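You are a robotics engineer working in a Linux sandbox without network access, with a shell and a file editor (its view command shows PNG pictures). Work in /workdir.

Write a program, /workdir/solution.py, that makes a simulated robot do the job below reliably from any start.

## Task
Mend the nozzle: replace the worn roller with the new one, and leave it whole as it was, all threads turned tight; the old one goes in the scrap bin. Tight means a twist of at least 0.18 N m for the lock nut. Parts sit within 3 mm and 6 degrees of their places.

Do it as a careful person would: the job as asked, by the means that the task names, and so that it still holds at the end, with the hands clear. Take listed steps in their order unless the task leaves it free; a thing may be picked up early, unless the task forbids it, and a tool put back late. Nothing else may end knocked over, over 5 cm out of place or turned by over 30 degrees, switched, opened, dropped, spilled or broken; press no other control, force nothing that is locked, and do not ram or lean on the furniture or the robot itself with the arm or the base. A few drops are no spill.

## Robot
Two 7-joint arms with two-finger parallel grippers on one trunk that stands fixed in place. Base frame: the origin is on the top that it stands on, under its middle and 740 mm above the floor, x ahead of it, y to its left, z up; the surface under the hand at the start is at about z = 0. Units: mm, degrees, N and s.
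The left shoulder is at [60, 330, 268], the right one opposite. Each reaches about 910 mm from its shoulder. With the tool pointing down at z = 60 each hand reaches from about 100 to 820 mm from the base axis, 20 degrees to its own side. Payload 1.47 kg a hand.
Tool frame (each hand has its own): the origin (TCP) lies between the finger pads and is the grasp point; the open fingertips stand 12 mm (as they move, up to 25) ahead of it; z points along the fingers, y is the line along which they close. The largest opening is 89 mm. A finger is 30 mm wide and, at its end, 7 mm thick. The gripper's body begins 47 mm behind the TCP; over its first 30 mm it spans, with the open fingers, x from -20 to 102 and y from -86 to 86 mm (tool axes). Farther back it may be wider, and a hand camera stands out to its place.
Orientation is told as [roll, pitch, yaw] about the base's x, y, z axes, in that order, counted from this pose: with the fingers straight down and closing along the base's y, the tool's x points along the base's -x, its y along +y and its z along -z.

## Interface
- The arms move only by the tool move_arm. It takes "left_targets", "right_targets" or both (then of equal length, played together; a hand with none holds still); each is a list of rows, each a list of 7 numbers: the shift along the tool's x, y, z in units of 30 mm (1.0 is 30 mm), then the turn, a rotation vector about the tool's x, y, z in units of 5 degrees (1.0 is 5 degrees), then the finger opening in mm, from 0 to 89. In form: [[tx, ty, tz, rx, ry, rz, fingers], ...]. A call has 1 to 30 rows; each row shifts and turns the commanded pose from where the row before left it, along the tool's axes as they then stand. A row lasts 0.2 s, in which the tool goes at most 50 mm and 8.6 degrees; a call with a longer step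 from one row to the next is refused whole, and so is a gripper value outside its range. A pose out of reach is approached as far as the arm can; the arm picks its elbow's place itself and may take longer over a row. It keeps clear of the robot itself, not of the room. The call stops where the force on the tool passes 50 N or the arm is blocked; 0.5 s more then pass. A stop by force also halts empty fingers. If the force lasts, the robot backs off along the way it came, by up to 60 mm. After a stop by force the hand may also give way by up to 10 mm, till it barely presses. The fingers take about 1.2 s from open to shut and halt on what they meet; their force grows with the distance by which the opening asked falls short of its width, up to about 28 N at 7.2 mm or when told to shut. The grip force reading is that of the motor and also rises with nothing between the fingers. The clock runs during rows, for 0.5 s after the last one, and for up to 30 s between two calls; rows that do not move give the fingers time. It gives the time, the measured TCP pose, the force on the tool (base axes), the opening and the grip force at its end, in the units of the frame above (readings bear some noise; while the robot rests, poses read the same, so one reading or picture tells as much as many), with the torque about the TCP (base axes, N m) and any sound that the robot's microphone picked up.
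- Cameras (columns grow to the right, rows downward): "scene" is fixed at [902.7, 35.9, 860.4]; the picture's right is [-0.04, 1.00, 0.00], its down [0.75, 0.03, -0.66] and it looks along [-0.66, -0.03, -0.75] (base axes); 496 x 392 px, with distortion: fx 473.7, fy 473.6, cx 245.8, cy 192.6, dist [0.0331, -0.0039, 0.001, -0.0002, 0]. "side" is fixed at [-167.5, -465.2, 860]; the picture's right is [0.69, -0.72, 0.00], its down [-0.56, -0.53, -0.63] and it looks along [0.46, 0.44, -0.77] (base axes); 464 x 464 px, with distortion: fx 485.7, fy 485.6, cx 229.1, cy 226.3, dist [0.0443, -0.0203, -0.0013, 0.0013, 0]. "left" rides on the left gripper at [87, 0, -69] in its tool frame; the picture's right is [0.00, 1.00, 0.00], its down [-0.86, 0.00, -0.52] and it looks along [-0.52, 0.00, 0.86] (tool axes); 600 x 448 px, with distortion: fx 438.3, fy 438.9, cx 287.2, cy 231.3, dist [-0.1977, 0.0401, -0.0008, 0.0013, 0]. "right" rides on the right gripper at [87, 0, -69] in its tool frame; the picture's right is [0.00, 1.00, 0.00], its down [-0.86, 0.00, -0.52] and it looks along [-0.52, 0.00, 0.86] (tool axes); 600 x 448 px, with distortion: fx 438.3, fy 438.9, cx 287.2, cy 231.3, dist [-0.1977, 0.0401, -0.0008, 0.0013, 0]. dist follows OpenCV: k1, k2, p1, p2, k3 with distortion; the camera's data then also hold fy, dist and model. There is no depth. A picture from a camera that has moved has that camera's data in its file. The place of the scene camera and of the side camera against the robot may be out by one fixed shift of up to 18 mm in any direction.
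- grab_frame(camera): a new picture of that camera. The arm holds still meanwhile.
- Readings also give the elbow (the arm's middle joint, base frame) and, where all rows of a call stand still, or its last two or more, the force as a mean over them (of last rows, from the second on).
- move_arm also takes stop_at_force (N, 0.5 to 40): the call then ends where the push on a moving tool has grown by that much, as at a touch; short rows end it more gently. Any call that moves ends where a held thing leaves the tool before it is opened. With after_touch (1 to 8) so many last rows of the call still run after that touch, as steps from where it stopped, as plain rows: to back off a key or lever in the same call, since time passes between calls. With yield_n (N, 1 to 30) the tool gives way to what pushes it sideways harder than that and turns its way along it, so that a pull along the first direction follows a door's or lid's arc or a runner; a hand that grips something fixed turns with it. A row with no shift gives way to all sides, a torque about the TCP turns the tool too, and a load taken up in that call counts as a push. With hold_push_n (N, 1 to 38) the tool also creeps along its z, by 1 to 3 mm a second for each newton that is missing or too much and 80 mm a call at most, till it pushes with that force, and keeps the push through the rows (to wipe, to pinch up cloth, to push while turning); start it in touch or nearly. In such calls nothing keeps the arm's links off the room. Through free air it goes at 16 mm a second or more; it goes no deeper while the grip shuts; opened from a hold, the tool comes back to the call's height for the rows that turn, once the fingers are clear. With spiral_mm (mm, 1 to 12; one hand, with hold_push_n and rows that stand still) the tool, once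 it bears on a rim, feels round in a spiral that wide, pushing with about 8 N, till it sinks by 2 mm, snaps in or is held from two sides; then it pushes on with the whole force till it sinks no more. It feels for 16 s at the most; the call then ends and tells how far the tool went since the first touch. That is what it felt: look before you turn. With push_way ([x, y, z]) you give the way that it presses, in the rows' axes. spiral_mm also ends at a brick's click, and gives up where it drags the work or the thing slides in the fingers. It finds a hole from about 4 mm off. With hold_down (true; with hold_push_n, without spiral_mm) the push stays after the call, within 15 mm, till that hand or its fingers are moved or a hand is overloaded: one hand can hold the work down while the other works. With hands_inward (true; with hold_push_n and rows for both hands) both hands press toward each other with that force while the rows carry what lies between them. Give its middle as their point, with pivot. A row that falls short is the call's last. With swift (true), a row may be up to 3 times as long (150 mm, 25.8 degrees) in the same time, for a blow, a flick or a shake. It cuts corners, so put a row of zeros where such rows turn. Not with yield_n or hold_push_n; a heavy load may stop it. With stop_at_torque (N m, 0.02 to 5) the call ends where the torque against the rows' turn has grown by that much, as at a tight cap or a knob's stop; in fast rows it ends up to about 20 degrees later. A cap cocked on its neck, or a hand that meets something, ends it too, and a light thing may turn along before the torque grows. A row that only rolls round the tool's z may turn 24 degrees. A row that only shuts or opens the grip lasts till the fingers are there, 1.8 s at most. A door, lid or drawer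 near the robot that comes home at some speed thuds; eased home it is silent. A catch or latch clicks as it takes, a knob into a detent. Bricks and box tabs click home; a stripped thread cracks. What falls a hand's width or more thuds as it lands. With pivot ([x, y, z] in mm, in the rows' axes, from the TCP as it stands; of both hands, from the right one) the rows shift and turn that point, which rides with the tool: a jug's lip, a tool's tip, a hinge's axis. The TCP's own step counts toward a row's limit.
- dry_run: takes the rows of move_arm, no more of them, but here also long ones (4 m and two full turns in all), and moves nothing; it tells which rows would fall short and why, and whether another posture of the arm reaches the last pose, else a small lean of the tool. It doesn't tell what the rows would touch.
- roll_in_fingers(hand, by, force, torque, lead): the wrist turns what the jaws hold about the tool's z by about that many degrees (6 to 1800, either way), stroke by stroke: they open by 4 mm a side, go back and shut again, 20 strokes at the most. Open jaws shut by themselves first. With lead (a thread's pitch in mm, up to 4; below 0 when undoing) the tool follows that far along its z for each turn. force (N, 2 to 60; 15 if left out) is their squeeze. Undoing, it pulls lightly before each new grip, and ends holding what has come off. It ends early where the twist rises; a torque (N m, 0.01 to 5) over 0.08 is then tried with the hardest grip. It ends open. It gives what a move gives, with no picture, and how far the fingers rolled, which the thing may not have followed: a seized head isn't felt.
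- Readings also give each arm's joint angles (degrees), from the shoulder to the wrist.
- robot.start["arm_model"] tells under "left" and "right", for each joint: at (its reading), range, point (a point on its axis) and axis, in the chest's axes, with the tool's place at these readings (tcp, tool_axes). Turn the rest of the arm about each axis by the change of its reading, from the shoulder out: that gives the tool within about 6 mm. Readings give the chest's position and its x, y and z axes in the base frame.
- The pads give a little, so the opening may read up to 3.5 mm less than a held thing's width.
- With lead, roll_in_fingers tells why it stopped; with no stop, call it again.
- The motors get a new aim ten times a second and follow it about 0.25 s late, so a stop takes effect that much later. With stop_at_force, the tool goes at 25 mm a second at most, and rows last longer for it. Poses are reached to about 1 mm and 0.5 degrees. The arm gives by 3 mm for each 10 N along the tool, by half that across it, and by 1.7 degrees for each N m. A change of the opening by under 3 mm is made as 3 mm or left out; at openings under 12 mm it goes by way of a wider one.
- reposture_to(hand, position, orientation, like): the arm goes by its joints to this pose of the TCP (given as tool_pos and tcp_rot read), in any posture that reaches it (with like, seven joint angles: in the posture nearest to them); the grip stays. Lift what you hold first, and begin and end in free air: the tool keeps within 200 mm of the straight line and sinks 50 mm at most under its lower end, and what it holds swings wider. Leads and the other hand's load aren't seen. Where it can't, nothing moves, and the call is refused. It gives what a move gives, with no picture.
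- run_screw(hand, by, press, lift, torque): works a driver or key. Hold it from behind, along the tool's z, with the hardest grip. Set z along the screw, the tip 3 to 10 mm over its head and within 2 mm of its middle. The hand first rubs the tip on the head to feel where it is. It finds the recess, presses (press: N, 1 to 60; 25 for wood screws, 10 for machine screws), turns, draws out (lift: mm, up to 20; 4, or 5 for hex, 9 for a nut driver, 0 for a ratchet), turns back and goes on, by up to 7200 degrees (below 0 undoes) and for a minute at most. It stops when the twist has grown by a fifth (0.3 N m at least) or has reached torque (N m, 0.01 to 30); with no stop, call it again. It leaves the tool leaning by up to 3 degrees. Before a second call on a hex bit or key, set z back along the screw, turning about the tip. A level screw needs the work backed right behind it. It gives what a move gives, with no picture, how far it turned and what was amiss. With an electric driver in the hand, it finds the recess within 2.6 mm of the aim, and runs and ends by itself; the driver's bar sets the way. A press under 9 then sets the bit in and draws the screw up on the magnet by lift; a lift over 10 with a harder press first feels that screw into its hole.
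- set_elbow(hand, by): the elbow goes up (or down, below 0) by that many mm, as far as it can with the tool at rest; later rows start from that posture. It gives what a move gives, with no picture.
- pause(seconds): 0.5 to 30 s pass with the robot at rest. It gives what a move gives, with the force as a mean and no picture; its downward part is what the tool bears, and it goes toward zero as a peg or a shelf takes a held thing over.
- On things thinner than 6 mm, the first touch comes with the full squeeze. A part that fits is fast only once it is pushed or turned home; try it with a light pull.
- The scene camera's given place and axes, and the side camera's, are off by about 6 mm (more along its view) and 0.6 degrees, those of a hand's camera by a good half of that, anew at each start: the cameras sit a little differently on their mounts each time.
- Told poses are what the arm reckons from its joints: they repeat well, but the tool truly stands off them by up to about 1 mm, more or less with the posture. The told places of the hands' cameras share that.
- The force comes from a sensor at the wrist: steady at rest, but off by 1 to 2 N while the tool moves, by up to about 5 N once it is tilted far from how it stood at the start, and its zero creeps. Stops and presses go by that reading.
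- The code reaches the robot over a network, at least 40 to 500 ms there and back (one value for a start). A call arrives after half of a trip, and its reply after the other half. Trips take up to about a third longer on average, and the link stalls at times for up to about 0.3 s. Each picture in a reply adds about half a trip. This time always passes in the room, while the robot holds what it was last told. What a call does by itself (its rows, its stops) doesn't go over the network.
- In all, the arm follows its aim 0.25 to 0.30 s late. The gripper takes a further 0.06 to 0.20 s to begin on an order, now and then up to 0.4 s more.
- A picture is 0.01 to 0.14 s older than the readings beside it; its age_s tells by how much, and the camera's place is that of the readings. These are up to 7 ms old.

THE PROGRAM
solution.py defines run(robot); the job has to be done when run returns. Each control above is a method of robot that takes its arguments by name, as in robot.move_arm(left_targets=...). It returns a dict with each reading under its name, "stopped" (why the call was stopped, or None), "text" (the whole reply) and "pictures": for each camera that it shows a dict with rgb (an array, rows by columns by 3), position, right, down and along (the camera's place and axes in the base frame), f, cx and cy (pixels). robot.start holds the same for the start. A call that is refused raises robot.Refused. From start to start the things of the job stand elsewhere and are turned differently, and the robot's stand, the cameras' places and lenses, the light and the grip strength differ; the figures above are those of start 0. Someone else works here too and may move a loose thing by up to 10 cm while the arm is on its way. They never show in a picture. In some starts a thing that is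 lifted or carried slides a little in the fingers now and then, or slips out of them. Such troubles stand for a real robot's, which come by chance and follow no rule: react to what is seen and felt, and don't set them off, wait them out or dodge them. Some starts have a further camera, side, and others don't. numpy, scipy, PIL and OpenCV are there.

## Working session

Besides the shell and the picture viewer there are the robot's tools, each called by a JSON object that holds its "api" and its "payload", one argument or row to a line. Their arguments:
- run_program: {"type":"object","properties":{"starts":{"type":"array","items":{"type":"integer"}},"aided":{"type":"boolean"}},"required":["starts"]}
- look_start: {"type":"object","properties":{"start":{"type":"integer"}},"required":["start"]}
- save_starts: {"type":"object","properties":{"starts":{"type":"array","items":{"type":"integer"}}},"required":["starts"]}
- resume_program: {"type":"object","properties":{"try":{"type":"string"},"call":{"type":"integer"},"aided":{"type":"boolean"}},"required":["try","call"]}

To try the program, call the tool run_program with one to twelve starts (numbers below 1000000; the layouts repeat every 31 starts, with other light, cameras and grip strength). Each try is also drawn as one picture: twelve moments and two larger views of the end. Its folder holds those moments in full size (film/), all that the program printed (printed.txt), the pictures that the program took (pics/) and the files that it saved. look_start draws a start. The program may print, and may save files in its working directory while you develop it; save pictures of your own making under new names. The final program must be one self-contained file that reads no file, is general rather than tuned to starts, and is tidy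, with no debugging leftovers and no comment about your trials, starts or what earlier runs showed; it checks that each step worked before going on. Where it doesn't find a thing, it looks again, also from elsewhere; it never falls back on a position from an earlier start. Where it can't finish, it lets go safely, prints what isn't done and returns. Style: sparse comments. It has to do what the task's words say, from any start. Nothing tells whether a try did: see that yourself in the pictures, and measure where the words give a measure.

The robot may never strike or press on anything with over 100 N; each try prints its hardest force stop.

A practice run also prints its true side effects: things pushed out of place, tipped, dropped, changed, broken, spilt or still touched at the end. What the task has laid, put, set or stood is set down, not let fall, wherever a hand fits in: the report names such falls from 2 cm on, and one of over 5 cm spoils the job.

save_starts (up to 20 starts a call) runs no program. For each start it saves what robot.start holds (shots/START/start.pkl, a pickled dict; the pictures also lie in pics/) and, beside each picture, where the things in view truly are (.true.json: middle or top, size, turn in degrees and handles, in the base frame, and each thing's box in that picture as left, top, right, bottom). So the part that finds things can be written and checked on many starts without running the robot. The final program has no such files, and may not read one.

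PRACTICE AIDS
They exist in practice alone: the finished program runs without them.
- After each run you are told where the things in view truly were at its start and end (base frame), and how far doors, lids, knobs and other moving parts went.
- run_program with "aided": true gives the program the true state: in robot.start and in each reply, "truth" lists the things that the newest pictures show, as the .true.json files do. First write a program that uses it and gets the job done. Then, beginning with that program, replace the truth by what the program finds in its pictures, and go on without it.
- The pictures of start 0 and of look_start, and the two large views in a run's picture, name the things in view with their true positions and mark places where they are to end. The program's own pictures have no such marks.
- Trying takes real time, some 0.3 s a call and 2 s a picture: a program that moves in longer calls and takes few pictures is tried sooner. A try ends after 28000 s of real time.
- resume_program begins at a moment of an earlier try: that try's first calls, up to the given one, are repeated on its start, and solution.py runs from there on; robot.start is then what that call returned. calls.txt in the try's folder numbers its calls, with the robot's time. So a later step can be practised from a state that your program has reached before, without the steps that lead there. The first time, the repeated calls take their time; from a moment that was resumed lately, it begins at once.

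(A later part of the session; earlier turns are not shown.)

{"api": "run_program", "payload": {
  "starts": [139,140,141,142,143,144,145,146,147,148,149,150]
}}

```text
start 139: the program ran to its end; ended at 1018 s after 501 calls; force stops 0; side effects: none; picture: runs/054_start139/film.png
truly, at the start (base frame, mm): new roller middle [266.0, -304.0, 20.0], turned 85.0 degrees; sole plate middle [306.0, 70.0, 45.0], turned -90.0 degrees; lock nut middle [352.0, 146.0, 46.0], turned -90.0 degrees; lock nut middle [352.0, -6.0, 46.0], turned -90.0 degrees; worn roller middle [284.0, 70.0, 36.0], turned -90.0 degrees; scrap bin top [265.0, 395.0, 8.0], turned -90.0 degrees; leaflet middle [571.0, 87.0, 133.0], turned -92.0 degrees; turbo nozzle middle [339.0, 70.0, 31.0], turned -90.0 degrees; scrap bin middle [265.0, 395.0, 35.0], turned -90.0 degrees
truly, at the end (base frame, mm): new roller middle [284.0, 71.0, 36.0], turned 89.0 degrees; sole plate middle [305.0, 70.0, 45.0], turned -90.0 degrees; lock nut middle [352.0, 146.0, 46.0], turned 67.0 degrees; lock nut middle [351.0, -6.0, 46.0], turned -103.0 degrees; worn roller middle [265.0, 394.0, 28.0], turned 90.0 degrees; scrap bin top [265.0, 395.0, 8.0], turned -90.0 degrees; scrap bin middle [265.0, 395.0, 35.0], turned -90.0 degrees
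The nozzle is mended.

start 140: the program ran to its end; ended at 1027 s after 520 calls; force stops 0; side effects: none; picture: runs/054_start140/film.png
truly, at the start (base frame, mm): new roller middle [225.0, -295.0, 24.0], turned -43.0 degrees; sole plate middle [306.0, 20.0, 45.0], turned -90.0 degrees; lock nut middle [352.0, 96.0, 46.0], turned -90.0 degrees; lock nut middle [352.0, -56.0, 46.0], turned -90.0 degrees; worn roller middle [284.0, 20.0, 36.0], turned -90.0 degrees; scrap bin top [265.0, 345.0, 8.0], turned -90.0 degrees; turbo nozzle middle [339.0, 20.0, 31.0], turned -90.0 degrees; leaflet middle [585.0, -2.0, 133.0], turned -93.0 degrees; scrap bin middle [265.0, 345.0, 35.0], turned -90.0 degrees
truly, at the end (base frame, mm): new roller middle [283.0, 20.0, 36.0], turned 90.0 degrees; sole plate middle [305.0, 21.0, 45.0], turned -91.0 degrees; lock nut middle [351.0, 96.0, 46.0], turned 71.0 degrees; lock nut middle [351.0, -56.0, 46.0], turned 62.0 degrees; worn roller middle [266.0, 343.0, 28.0], turned 90.0 degrees; scrap bin top [265.0, 345.0, 8.0], turned -90.0 degrees; scrap bin middle [265.0, 345.0, 35.0], turned -90.0 degrees
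Setback: the sole plate doesn't find its studs.
The nozzle is mended.

start 141: the program ran to its end; ended at 978 s after 470 calls; force stops 0; side effects: none; picture: runs/054_start141/film.png
truly, at the start (base frame, mm): new roller middle [437.0, -265.0, 20.0], turned 97.0 degrees; sole plate middle [306.0, 20.0, 45.0], turned -90.0 degrees; lock nut middle [352.0, 96.0, 46.0], turned -90.0 degrees; lock nut middle [352.0, -56.0, 46.0], turned -90.0 degrees; worn roller middle [284.0, 20.0, 36.0], turned -90.0 degrees; scrap bin top [265.0, 345.0, 8.0], turned -90.0 degrees; turbo nozzle middle [339.0, 20.0, 31.0], turned -90.0 degrees; leaflet middle [605.0, 22.0, 133.0], turned -86.0 degrees; scrap bin middle [265.0, 345.0, 35.0], turned -90.0 degrees
truly, at the end (base frame, mm): new roller middle [283.0, 20.0, 36.0], turned 90.0 degrees; sole plate middle [305.0, 20.0, 45.0], turned -90.0 degrees; lock nut middle [352.0, 95.0, 46.0], turned 70.0 degrees; lock nut middle [351.0, -57.0, 46.0], turned 51.0 degrees; worn roller middle [265.0, 344.0, 28.0], turned 90.0 degrees; scrap bin top [265.0, 345.0, 8.0], turned -90.0 degrees; scrap bin middle [265.0, 345.0, 35.0], turned -90.0 degrees
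The nozzle is mended.

start 142: the program ran to its end; ended at 947 s after 485 calls; force stops 0; side effects: none; picture: runs/054_start142/film.png
truly, at the start (base frame, mm): new roller middle [316.0, -445.0, 22.0], turned -146.0 degrees; sole plate middle [306.0, -130.0, 45.0], turned -90.0 degrees; lock nut middle [352.0, -54.0, 46.0], turned -90.0 degrees; lock nut middle [352.0, -206.0, 46.0], turned -90.0 degrees; worn roller middle [284.0, -130.0, 36.0], turned -90.0 degrees; scrap bin top [265.0, 195.0, 8.0], turned -90.0 degrees; leaflet middle [609.0, -150.0, 133.0], turned -100.0 degrees; turbo nozzle middle [339.0, -130.0, 31.0], turned -90.0 degrees; scrap bin middle [265.0, 195.0, 35.0], turned -90.0 degrees
truly, at the end (base frame, mm): new roller middle [284.0, -130.0, 36.0], turned 90.0 degrees; sole plate middle [306.0, -130.0, 45.0], turned -91.0 degrees; lock nut middle [352.0, -54.0, 46.0], turned -32.0 degrees; lock nut middle [351.0, -206.0, 46.0], turned -118.0 degrees; worn roller middle [264.0, 197.0, 28.0], turned -90.0 degrees; scrap bin top [265.0, 195.0, 8.0], turned -90.0 degrees; scrap bin middle [265.0, 195.0, 35.0], turned -90.0 degrees
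The nozzle is mended.

start 143: the program ran to its end; ended at 1071 s after 484 calls; force stops 0; side effects: none; picture: runs/054_start143/film.png
truly, at the start (base frame, mm): new roller middle [292.0, -336.0, 23.0], turned 31.0 degrees; sole plate middle [306.0, -30.0, 45.0], turned -90.0 degrees; lock nut middle [352.0, 46.0, 46.0], turned -90.0 degrees; lock nut middle [352.0, -106.0, 46.0], turned -90.0 degrees; worn roller middle [284.0, -30.0, 36.0], turned -90.0 degrees; scrap bin top [265.0, 295.0, 8.0], turned -90.0 degrees; leaflet middle [574.0, 60.0, 133.0], turned -92.0 degrees; turbo nozzle middle [338.0, -30.0, 31.0], turned -90.0 degrees; scrap bin middle [265.0, 295.0, 35.0], turned -90.0 degrees
truly, at the end (base frame, mm): new roller middle [284.0, -31.0, 36.0], turned 89.0 degrees; sole plate middle [305.0, -30.0, 45.0], turned -91.0 degrees; lock nut middle [353.0, 45.0, 46.0], turned -6.0 degrees; lock nut middle [351.0, -107.0, 46.0], turned 61.0 degrees; worn roller middle [265.0, 296.0, 28.0], turned -90.0 degrees; scrap bin top [265.0, 295.0, 8.0], turned -90.0 degrees; scrap bin middle [265.0, 295.0, 35.0], turned -90.0 degrees
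Setback: the lock nut slipped out of the fingers.
The nozzle is mended.

start 144: the program ran to its end; ended at 1033 s after 541 calls; force stops 0; side effects: none; picture: runs/054_start144/film.png
truly, at the start (base frame, mm): new roller middle [339.0, -344.0, 22.0], turned 21.0 degrees; sole plate middle [306.0, -130.0, 45.0], turned -90.0 degrees; lock nut middle [352.0, -54.0, 46.0], turned -90.0 degrees; lock nut middle [352.0, -206.0, 46.0], turned -90.0 degrees; worn roller middle [284.0, -130.0, 36.0], turned -90.0 degrees; scrap bin top [265.0, 195.0, 8.0], turned -90.0 degrees; leaflet middle [600.0, -107.0, 133.0], turned -85.0 degrees; turbo nozzle middle [338.0, -130.0, 31.0], turned -90.0 degrees; scrap bin middle [265.0, 195.0, 35.0], turned -90.0 degrees
truly, at the end (base frame, mm): new roller middle [283.0, -130.0, 36.0], turned -90.0 degrees; sole plate middle [305.0, -128.0, 45.0], turned -90.0 degrees; lock nut middle [351.0, -53.0, 46.0], turned -20.0 degrees; lock nut middle [351.0, -205.0, 46.0], turned 40.0 degrees; worn roller middle [265.0, 197.0, 28.0], turned -90.0 degrees; scrap bin top [265.0, 195.0, 8.0], turned -90.0 degrees; scrap bin middle [265.0, 195.0, 35.0], turned -90.0 degrees
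The nozzle is mended.

start 145: the program ran to its end; ended at 1101 s after 469 calls; force stops 0; side effects: none; picture: runs/054_start145/film.png
truly, at the start (base frame, mm): new roller middle [295.0, -324.0, 23.0], turned -150.0 degrees; sole plate middle [306.0, -30.0, 45.0], turned -90.0 degrees; lock nut middle [352.0, 46.0, 46.0], turned -90.0 degrees; lock nut middle [352.0, -106.0, 46.0], turned -90.0 degrees; worn roller middle [284.0, -30.0, 36.0], turned -90.0 degrees; scrap bin top [265.0, 295.0, 8.0], turned -90.0 degrees; leaflet middle [580.0, 48.0, 133.0], turned -85.0 degrees; scrap bin middle [265.0, 295.0, 35.0], turned -90.0 degrees; turbo nozzle middle [338.0, -30.0, 31.0], turned -90.0 degrees
truly, at the end (base frame, mm): new roller middle [283.0, -30.0, 36.0], turned -90.0 degrees; sole plate middle [304.0, -29.0, 45.0], turned -90.0 degrees; lock nut middle [351.0, 47.0, 46.0], turned 73.0 degrees; lock nut middle [351.0, -105.0, 46.0], turned -125.0 degrees; worn roller middle [266.0, 297.0, 28.0], turned -90.0 degrees; scrap bin top [265.0, 295.0, 8.0], turned -90.0 degrees; scrap bin middle [265.0, 295.0, 35.0], turned -90.0 degrees
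The nozzle is mended.

start 146: the program ran to its end; ended at 1082 s after 521 calls; force stops 0; side effects: none; picture: runs/054_start146/film.png
truly, at the start (base frame, mm): new roller middle [260.0, -354.0, 23.0], turned 146.0 degrees; sole plate middle [306.0, -80.0, 45.0], turned -90.0 degrees; lock nut middle [352.0, -4.0, 46.0], turned -90.0 degrees; lock nut middle [352.0, -156.0, 46.0], turned -90.0 degrees; worn roller middle [284.0, -80.0, 36.0], turned -90.0 degrees; scrap bin top [265.0, 245.0, 8.0], turned -90.0 degrees; leaflet middle [569.0, -52.0, 133.0], turned -87.0 degrees; turbo nozzle middle [338.0, -80.0, 31.0], turned -90.0 degrees; scrap bin middle [265.0, 245.0, 35.0], turned -90.0 degrees
truly, at the end (base frame, mm): new roller middle [284.0, -80.0, 36.0], turned -90.0 degrees; sole plate middle [305.0, -79.0, 45.0], turned -90.0 degrees; lock nut middle [351.0, -3.0, 46.0], turned 57.0 degrees; lock nut middle [351.0, -155.0, 46.0], turned -118.0 degrees; worn roller middle [266.0, 245.0, 28.0], turned -91.0 degrees; scrap bin middle [265.0, 245.0, 35.0], turned -90.0 degrees
The nozzle is mended.

start 147: the program ran to its end; ended at 1044 s after 493 calls; force stops 0; side effects: none; picture: runs/054_start147/film.png
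truly, at the start (base frame, mm): new roller middle [284.0, -301.0, 23.0], turned 142.0 degrees; sole plate middle [306.0, 20.0, 45.0], turned -90.0 degrees; lock nut middle [352.0, 96.0, 46.0], turned -90.0 degrees; lock nut middle [352.0, -56.0, 46.0], turned -90.0 degrees; worn roller middle [284.0, 20.0, 36.0], turned -90.0 degrees; scrap bin top [265.0, 345.0, 8.0], turned -90.0 degrees; leaflet middle [606.0, 123.0, 133.0], turned -100.0 degrees; scrap bin middle [265.0, 345.0, 35.0], turned -90.0 degrees; turbo nozzle middle [339.0, 20.0, 31.0], turned -90.0 degrees
truly, at the end (base frame, mm): new roller middle [284.0, 19.0, 36.0], turned -90.0 degrees; sole plate middle [305.0, 19.0, 45.0], turned -90.0 degrees; lock nut middle [351.0, 95.0, 46.0], turned 73.0 degrees; lock nut middle [351.0, -57.0, 46.0], turned 61.0 degrees; worn roller middle [267.0, 344.0, 28.0], turned 90.0 degrees; scrap bin top [265.0, 345.0, 8.0], turned -90.0 degrees; scrap bin middle [265.0, 345.0, 35.0], turned -90.0 degrees
The nozzle is mended.

start 148: the program ran to its end; ended at 1187 s after 512 calls; force stops 0; side effects: none; picture: runs/054_start148/film.png
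truly, at the start (base frame, mm): new roller middle [258.0, -277.0, 24.0], turned 180.0 degrees; sole plate middle [306.0, -30.0, 45.0], turned -90.0 degrees; lock nut middle [352.0, 46.0, 46.0], turned -90.0 degrees; lock nut middle [352.0, -106.0, 46.0], turned -90.0 degrees; worn roller middle [284.0, -30.0, 36.0], turned -90.0 degrees; scrap bin top [265.0, 295.0, 8.0], turned -90.0 degrees; leaflet middle [581.0, -65.0, 133.0], turned -83.0 degrees; scrap bin middle [265.0, 295.0, 35.0], turned -90.0 degrees; turbo nozzle middle [338.0, -30.0, 31.0], turned -90.0 degrees
truly, at the end (base frame, mm): new roller middle [285.0, -30.0, 36.0], turned -90.0 degrees; sole plate middle [305.0, -29.0, 45.0], turned -91.0 degrees; lock nut middle [353.0, 46.0, 46.0], turned -111.0 degrees; lock nut middle [351.0, -106.0, 46.0], turned 24.0 degrees; worn roller middle [266.0, 296.0, 28.0], turned -90.0 degrees; scrap bin top [265.0, 295.0, 8.0], turned -90.0 degrees; scrap bin middle [265.0, 295.0, 35.0], turned -90.0 degrees
The nozzle is mended.

start 149: the program ran to its end; ended at 1110 s after 517 calls; force stops 0; side effects: none; picture: runs/054_start149/film.png
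truly, at the start (base frame, mm): new roller middle [267.0, -411.0, 23.0], turned -24.0 degrees; sole plate middle [306.0, -30.0, 45.0], turned -90.0 degrees; lock nut middle [352.0, 46.0, 46.0], turned -90.0 degrees; lock nut middle [352.0, -106.0, 46.0], turned -90.0 degrees; worn roller middle [284.0, -30.0, 36.0], turned -90.0 degrees; scrap bin top [265.0, 295.0, 8.0], turned -90.0 degrees; turbo nozzle middle [338.0, -30.0, 31.0], turned -90.0 degrees; leaflet middle [633.0, -86.0, 133.0], turned -91.0 degrees; scrap bin middle [265.0, 295.0, 35.0], turned -90.0 degrees
truly, at the end (base frame, mm): new roller middle [283.0, -30.0, 36.0], turned 90.0 degrees; sole plate middle [305.0, -29.0, 45.0], turned -90.0 degrees; lock nut middle [351.0, 47.0, 46.0], turned -104.0 degrees; lock nut middle [352.0, -105.0, 46.0], turned 62.0 degrees; worn roller middle [267.0, 296.0, 28.0], turned -90.0 degrees; scrap bin top [265.0, 295.0, 8.0], turned -90.0 degrees; scrap bin middle [265.0, 295.0, 35.0], turned -90.0 degrees
The nozzle is mended.

start 150: the program ran to its end; ended at 1090 s after 521 calls; force stops 0; side effects: none; picture: runs/054_start150/film.png
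truly, at the start (base frame, mm): new roller middle [278.0, -144.0, 20.0], turned 177.0 degrees; sole plate middle [306.0, 20.0, 45.0], turned -90.0 degrees; lock nut middle [352.0, 96.0, 46.0], turned -90.0 degrees; lock nut middle [352.0, -56.0, 46.0], turned -90.0 degrees; worn roller middle [284.0, 20.0, 36.0], turned -90.0 degrees; scrap bin top [265.0, 345.0, 8.0], turned -90.0 degrees; scrap bin middle [265.0, 345.0, 35.0], turned -90.0 degrees; leaflet middle [579.0, 69.0, 133.0], turned -89.0 degrees; turbo nozzle middle [339.0, 20.0, 31.0], turned -90.0 degrees
truly, at the end (base frame, mm): new roller middle [284.0, 21.0, 36.0], turned -90.0 degrees; sole plate middle [304.0, 20.0, 45.0], turned -90.0 degrees; lock nut middle [352.0, 96.0, 46.0], turned -111.0 degrees; lock nut middle [351.0, -56.0, 46.0], turned -140.0 degrees; worn roller middle [265.0, 344.0, 28.0], turned 90.0 degrees; scrap bin top [265.0, 345.0, 8.0], turned -90.0 degrees; scrap bin middle [265.0, 345.0, 35.0], turned -90.0 degrees
Setback: the fingers can't get at the sole plate.
The nozzle is mended.
```

```bash
cd /workdir && cmp solution.py tools/final_d.py && echo same && ls runs/054_start140 && tail -n 5 runs/054_start140/printed.txt && grep -n "open(\|imwrite\|\.save(\|truth\|#D" solution.py | head; grep -n "#" solution.py | wc -l
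```

```text
same
calls.txt
film
film.png
pics
printed.txt
solution.py
Setback: the sole plate doesn't find its studs.
The nozzle is mended.
24
```

View /workdir/runs/054_start140/film.png

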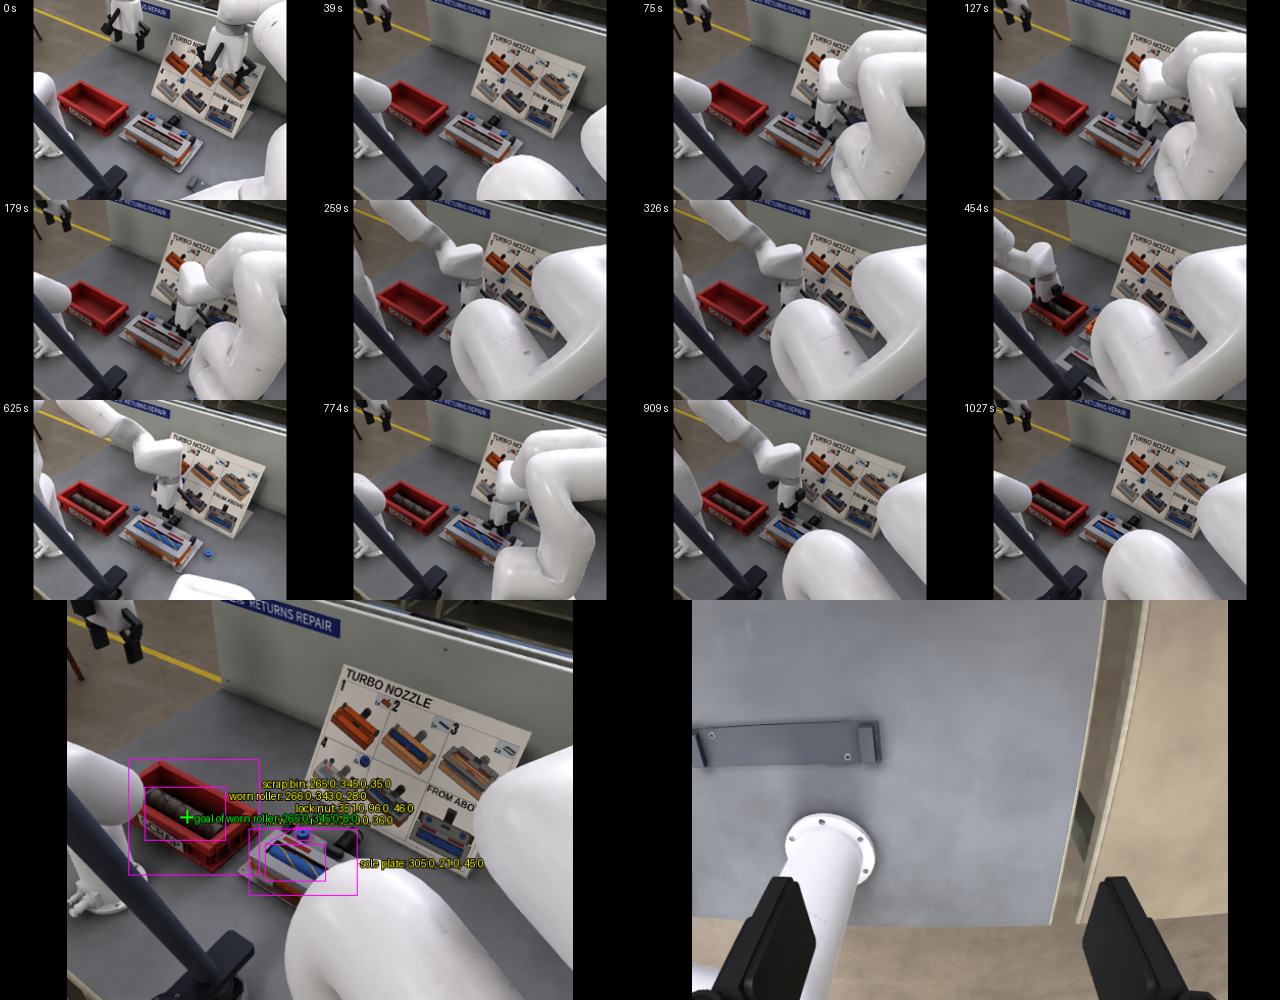

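```bash
cd /workdir && grep -n "#" solution.py; echo ----; grep -n "roll_in_fingers" solution.py; echo ----; grep -n "roll_in" runs/054_start140/calls.txt | cut -c1-260; echo; head -n 3 runs/054_start140/calls.txt | cut -c1-200; echo ----; sed -n 1290,1516p solution.py
```

```text
158:        if self.adrift:  # a spiral that runs out leaves the commanded pose off the true one
175:# ---------------------------------------------------------------- pictures
272:# ---------------------------------------------------------------- edge models
273:# An edge sample is a point, its tangent, a point within the shape and the colour that is stronger within.
386:# ---------------------------------------------------------------- the parts
387:# Nozzle and plate share a frame: origin on the table under the tab, x toward the neck, y along the roller.
558:# ---------------------------------------------------------------- room on the table
579:# ---------------------------------------------------------------- the hands
724:        for _ in range(2):  # a stop high above may be the sensor's noise
760:# ---------------------------------------------------------------- the job
767:# Boxes are (x from, x to, y from, y to, top).
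849:    # ---- room to move
882:        if part is self.new:  # the fingers spread wide round it, below the bin's rim
901:    # ---- looking
1034:    # ---- handling
1059:        for _ in range(2):  # a stop high above may be the sensor's noise
1131:            if gap < 10 or abs(gap - before) < 3:  # the same on two spots: the load hangs low
1156:    # ---- the nuts
1218:            turns = range(0, 360, 90 if abs(slant - 90) < 20 else 180)  # by its faces only where it is on its rim
1274:            if came_off:  # it may lie behind a roller, and is sought again when it is needed
1337:    # ---- the sole plate
1375:        goal = self.nozzle @ pose(x=2)  # so that its step passes the rim
1382:    # ---- the rollers
1474:    # ---- the whole
----
----

1 5.2 s move_arm
2 6.2 s move_arm
3 11.5 s move_arm
----
            goal = self.stud(side, stud) @ pose(z=NUT_LOOSE, yaw=270)
        if not hand.thread_on(goal):
            raise Setback("the lock nut doesn't find its stud")
        nut.place, hand.load = goal, None
        hand.fingers(31)
        hand.move(raised(hand.aim, 25), step=12)

    def twist(self, hand):
        lever = (hand.tool[:3, 3] - apply(hand.tool, (-5, 0, 0))) / 1000
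        return hand.read("torque")[2] + np.cross(lever, hand.force)[2]

    def tighten(self, hand, nut, side):
        """Runs the nut down, then turns it on in small steps; gives the twist that it took."""
        stud = self.reach_nut(hand, nut, side, 270)
        for stroke in range(22):
            if self.turn(hand, 180, 8, 1.0 if stroke < 3 else 0.5, stop_at_torque=0.1):
                self.retake(hand, stud, 270)
                idle, twists = self.twist(hand), []
                for count in range(24):
                    self.turn(hand, 5, 2, rest=2)
                    twists.append(self.twist(hand) - idle)
                    if max(twists) > TIGHT or (count > 4 and max(twists) < 0.06):
                        break
                if max(twists) > TIGHT_ENOUGH:
                    hand.release()
                    return max(twists)
            self.retake(hand, stud, 270)
        raise Setback("the lock nut doesn't turn tight")

    def seated(self, nut, side):
        """Whether the nut is down on the plate; both are measured in the same pictures, so their errors cancel."""
        place = self.locate(nut)
        plate, score = fit(nut.views, plate_shape, self.nozzle, (8, 8, 8, 0.01, 0.01, 3))
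        height = place[2, 3] - (plate[2, 3] if score > 0.5 else 0)
        return apart(place, self.stud(side)) < 8 and height < (NUT_SEATED + NUT_LOOSE) / 2

    def put_on_nut(self, nut, side):
        place = self.locate(nut)
        in_the_open = lean(place) < FALLEN and self.gap(place[None, :3, 3], nut) > 28
        if not in_the_open and not self.on_stud(nut, side):
            return self.fetch_nut(nut)
        hand = self.hand_for(place, self.stud(side))
        if not self.on_stud(nut, side):
            self.set_on_stud(hand, nut, side)
        self.tighten(hand, nut, side)
        return self.seated(nut, side)

    # ---- the sole plate

    def plate_berth(self):
        """The hand and the spot that suit the sole plate best."""
        def cost(hand, spot, far):
            stretch = max(hand.stretch(spot), hand.stretch(self.plate.place))
            return far + stretch / 40 + max(stretch - REACH, 0)

        ways = [(hand, *spot) for spot in self.spots(self.plate) for hand in self.hands.values()]
        return min(ways, key=lambda way: cost(*way))[:2]

    def pick_plate(self, hand, goal):
        grips = [pose(0, 0, 64.5, yaw) @ DOWN for yaw in (90, 270)]
        grips = [(grip, hand.strain(goal @ grip) + abs(hand.wrist_turn(goal @ grip)[0] - 180) / 90) for grip in grips]
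        self.pick(hand, self.plate, self.best_grip(hand, self.plate, grips, 18), 18)

    def park_plate(self):
        self.reserved = []
        hand, spot = self.plate_berth()
        self.pick_plate(self.use(hand), spot)
        self.park(hand)

    def take_off_plate(self):
        place = self.locate(self.plate)
        if place[2, 3] < 10 - DECK_Z and lean(place) < 5:
            return True
        self.park_plate()

    def put_on_plate(self):
        place = self.locate(self.plate)
        if apart(place, self.nozzle) < 5 and place[2, 3] < 3 and lean(place) < 1.5:
            self.nozzle = pose(*place[:2, 3], 0, heading(place))
            return True
        if place[2, 3] > 20 - DECK_Z and apart(place, self.nozzle) < 200:
            return self.park_plate()
        hand = self.hand_for(place, self.nozzle)
        self.measure_shell(hand)
        self.pick_plate(hand, self.nozzle)
        goal = self.nozzle @ pose(x=2)  # so that its step passes the rim
        hand.carry(goal, 42)
        self.check_grip(hand, held_plate_shape, (1.5, 6, 5, 4, 0.5, 0.5))
        if not hand.slide_on(goal):
            raise Setback("the sole plate doesn't find its studs")
        hand.release()

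    # ---- the rollers

    def feel_in(self, hand, goal):
        """Gets the fingers down between roller and walls; the torque tells which of them has landed on a rim."""
        for _ in range(12):
            hand.move(at_height(goal, RIM_Z + 19), step=3, stop_at_force=5, rest=2)
            force, torque = hand.force, np.array(hand.read("torque"))
            hand.move(at_height(goal, hand.tool[2, 3] - 5), step=2, rest=2)
            side = np.sign((hand.read("torque") - torque) @ goal[:3, 0])
            if hand.force[2] - force[2] < 3:
                hand.move(goal, step=3, stop_at_force=10)
                if hand.tool[2, 3] < goal[2, 3] + 6:
                    return
            hand.move(at_height(goal, hand.tool[2, 3] + 2.5))
            goal = goal @ pose(y=0.6 * side)
        raise Setback("the fingers can't get at the worn roller")

    def scrap_worn_roller(self):
        scrap, place = self.locate(self.bin), self.locate(self.worn)
        scrap = pose(*scrap[:2, 3], 0, wrapped(heading(scrap), 180))
        x, y, z = (inv(scrap) @ place)[:3, 3]
        if abs(x) < BIN_X - 20 and abs(y) < 35 and z < BIN_FLOOR + 30:
            return True
        hand = self.hand_for(place, scrap)
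        grips = [(roller_grip(offset, 0, flip, 16), abs(offset) / 15)
                 for offset in range(-60, 61, 15) for flip in (0, 180)]
        if covers(self.nozzle, (-103, -33, -40, 40, RIM_Z), place[None, :3, 3])[0] < 0:
            grip = min(grips, key=lambda g: hand.strain(place @ g[0]) + g[1])[0]
            self.approach(hand, self.worn, grip, 41)
            self.feel_in(hand, self.worn.place @ grip)
            self.take(hand, self.worn)
        else:
            self.pick(hand, self.worn, self.best_grip(hand, self.worn, grips, 52), 52, short=5)
        goal = min((scrap @ pose(z=BIN_FLOOR + 20, yaw=yaw) for yaw in (0, 180)),
                   key=lambda goal: abs(hand.wrist_turn(goal @ hand.grip)[0] - 180))
        slack = (1.5, 0.5, 4, 8, 0.01, 0.5)
        hand.lift(105)
        self.check_grip(hand, worn_shape, slack)
        hand.carry(goal, 105)
        self.check_grip(hand, worn_shape, slack)
        gap = hand.lower(goal)
        if gap > 10:
            raise Setback("the worn roller doesn't go into the bin")
        hand.release()

    def put_in_new_roller(self):
        new, seat = self.new, self.nozzle @ SEAT
        place = self.locate(new)
        if np.linalg.norm(place[:3, 3] - seat[:3, 3]) < 5.5 and abs(place[:3, 1] @ seat[:3, 1]) > math.cos(0.03):
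            return True
        square = squared(new.views[-1], place)
        roll = turn_of(inv(place) @ square)[1]
        hand = self.hand_for(place, seat)
        if abs(roll) < 4 and apart(place, seat) > 60:
            self.measure_shell(hand)
        tilt = roll if abs(roll) < 4 else np.clip(roll / 2, -15, 15)
        grips = [(roller_grip(offset, tilt, flip, 15 + abs(tilt) / 8), abs(offset - 30) / 20)
                 for offset in range(-75, 76, 15) for flip in (0, 180)]
        grip = self.best_grip(hand, new, grips, 52)
        self.pick(hand, new, grip, 52, short=6)
        hand.grip = pose(pitch=-roll) @ hand.grip
        if hand.grip[1, 0] > 0:
            hand.grip = pose(yaw=180) @ hand.grip
        if abs(roll) < 4 and hand.grip[1, 3] < -10:
            self.insert(hand)
        else:
            self.park(hand)

    def insert(self, hand):
        """Sets one end block into its slot, holds it against the end wall and lays the other in."""
        seat = min((self.nozzle @ SEAT @ pose(yaw=yaw) for yaw in (0, 180)),
                   key=lambda seat: abs(hand.wrist_turn(seat @ hand.grip)[0] - 180))

        def slanted(push, depth, tilt):
            corner = pose(0, ROLLER_HALF + push, RIM_Z - SEAT[2, 3], roll=-tilt)
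            return seat @ corner @ pose(0, -ROLLER_HALF, 15 - depth)

        hand.carry(slanted(-3.5, 0, 5), 100)
        self.check_grip(hand, drum_shape, (1.5, 6, 4, 4, 0.01, 0.5))
        gap = hand.lower(raised(slanted(-3.5, 8, 5), 5), 5)
        if gap > -2:
            raise Setback("the new roller doesn't find its slot")
        hand.bear(slanted(-3.5, 8, 5), rest=2)
        idle = hand.force
        for push in np.arange(1.0, 15, 1.5):
            hand.bear(slanted(push, 8, 5), step=1.5, rest=2)
            if (idle - hand.force) @ seat[:3, 1] > 6:
                break
        hand.bear(slanted(push, 8, 0), turn=1, step=3, stop_at_force=8, rest=2)
        hand.bear(slanted(push - 1, 13.5, 0), step=3, stop_at_force=12, rest=2)
        hand.release()

    # ---- the whole

    def steps(self):
        nuts = list(zip(self.nuts, (-1, 1), ("right", "left")))
        return [("looking the nozzle over", self.survey, ()),
                *[(f"taking off the {name} lock nut", self.take_off_nut, (nut, side)) for nut, side, name in nuts],
                ("taking off the sole plate", self.take_off_plate, ()),
                ("scrapping the worn roller", self.scrap_worn_roller, ()),
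                ("putting in the new roller", self.put_in_new_roller, ()),
                ("putting back the sole plate", self.put_on_plate, ()),
                *[(f"tightening the {name} lock nut", self.put_on_nut, (nut, side)) for nut, side, name in nuts]]

    def achieve(self, step, arguments):
        """A step acts on what it sees, and is repeated till it reports its goal as reached."""
        for _ in range(TRIES):
            try:
                if step(*arguments):
                    return True
            except self.troubles as trouble:
                print(f"Setback: {trouble}.")
                self.recover()
        return False

    def withdraw(self):
        for hand in self.hands.values():
            hand.deadline = math.inf
        self.recover()
        for hand in self.hands.values():
            with contextlib.suppress(*self.troubles):
                hand.stand_by()


def run(robot):
    job = Job(robot)
    steps = job.steps()
    try:
        while steps and job.achieve(*steps[0][1:]):
            steps.pop(0)
    except OutOfTime:
        print("Out of time.")
    finally:
        job.withdraw()
    print("Not done: " + ", ".join(step[0] for step in steps) + "." if steps else "The nozzle is mended.")
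```

```bash
cd /workdir && grep -n "^TIGHT\|TIGHT_ENOUGH *=\|TIGHT, " solution.py; for s in $(seq 139 150); do cmp -s solution.py runs/054_start$s/solution.py && echo -n "$s same; "; tr '\n' ' ' < runs/054_start$s/printed.txt; echo; done; python3 tools/lint.py | grep -v comment; grep -n "held_plate_shape" -A4 solution.py | head -12
```

```text
763:STROKE_Z, TIGHT, TIGHT_ENOUGH, FALLEN = 73.5, 0.26, 0.21, 25
139 same; The nozzle is mended. 
140 same; Setback: the sole plate doesn't find its studs. The nozzle is mended. 
141 same; The nozzle is mended. 
142 same; The nozzle is mended. 
143 same; Setback: the lock nut slipped out of the fingers. The nozzle is mended. 
144 same; The nozzle is mended. 
145 same; The nozzle is mended. 
146 same; The nozzle is mended. 
147 same; The nozzle is mended. 
148 same; The nozzle is mended. 
149 same; The nozzle is mended. 
150 same; Setback: the fingers can't get at the sole plate. The nozzle is mended. 
unused local held_plate_shape {'_camera'}
unused def run
unused attrs set()
406:def held_plate_shape(_camera):
407-    return np.vstack([STRIPS, HOLES])
408-
409-
410-def shell_shape(camera):
--
1377:        self.check_grip(hand, held_plate_shape, (1.5, 6, 5, 4, 0.5, 0.5))
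1378-        if not hand.slide_on(goal):
1379-            raise Setback("the sole plate doesn't find its studs")
1380-        hand.release()
1381-
```

View /workdir/runs/054_start143/film.png

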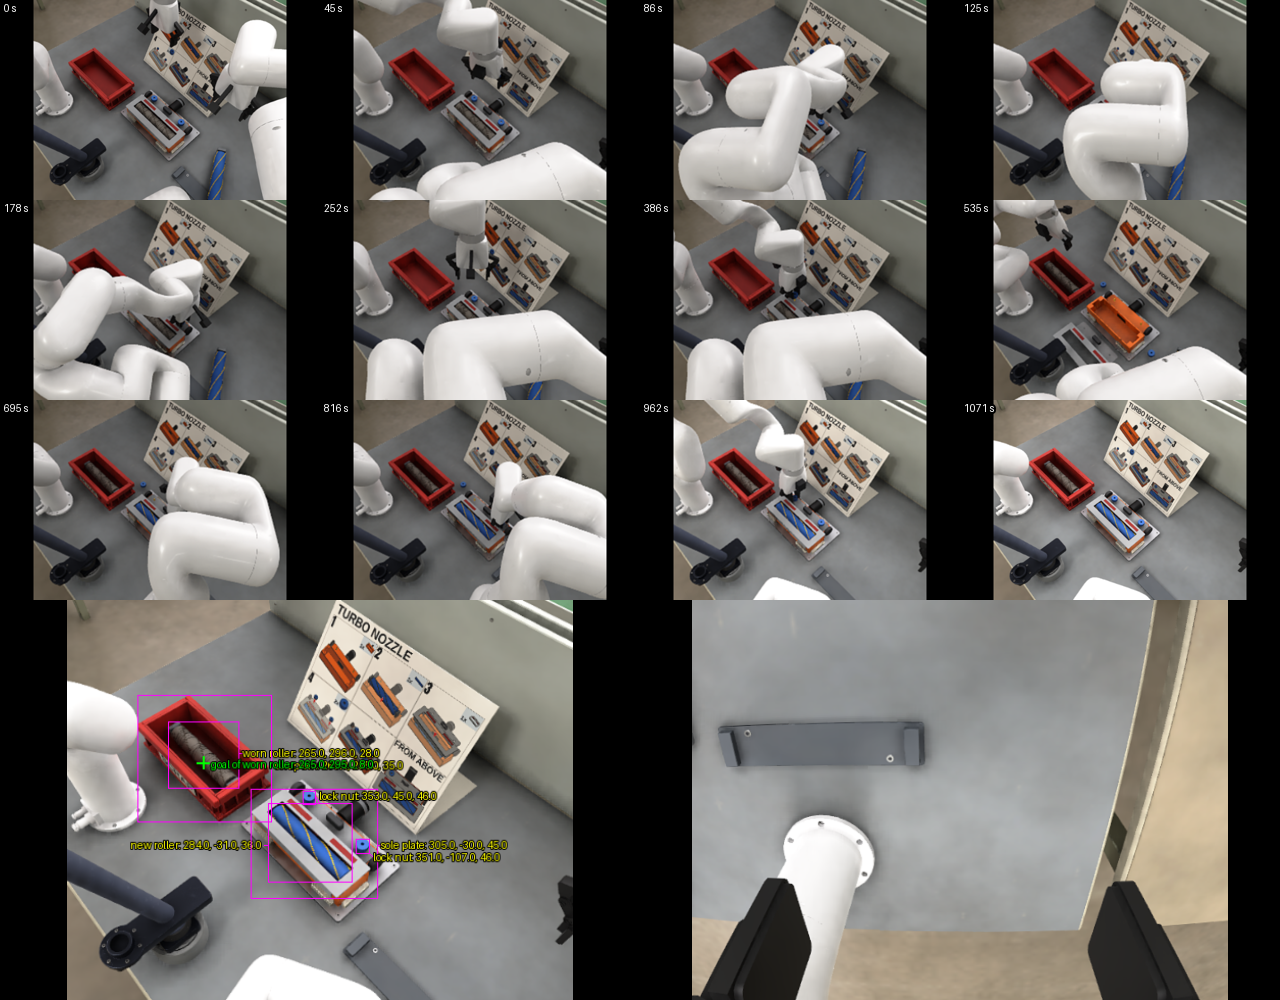

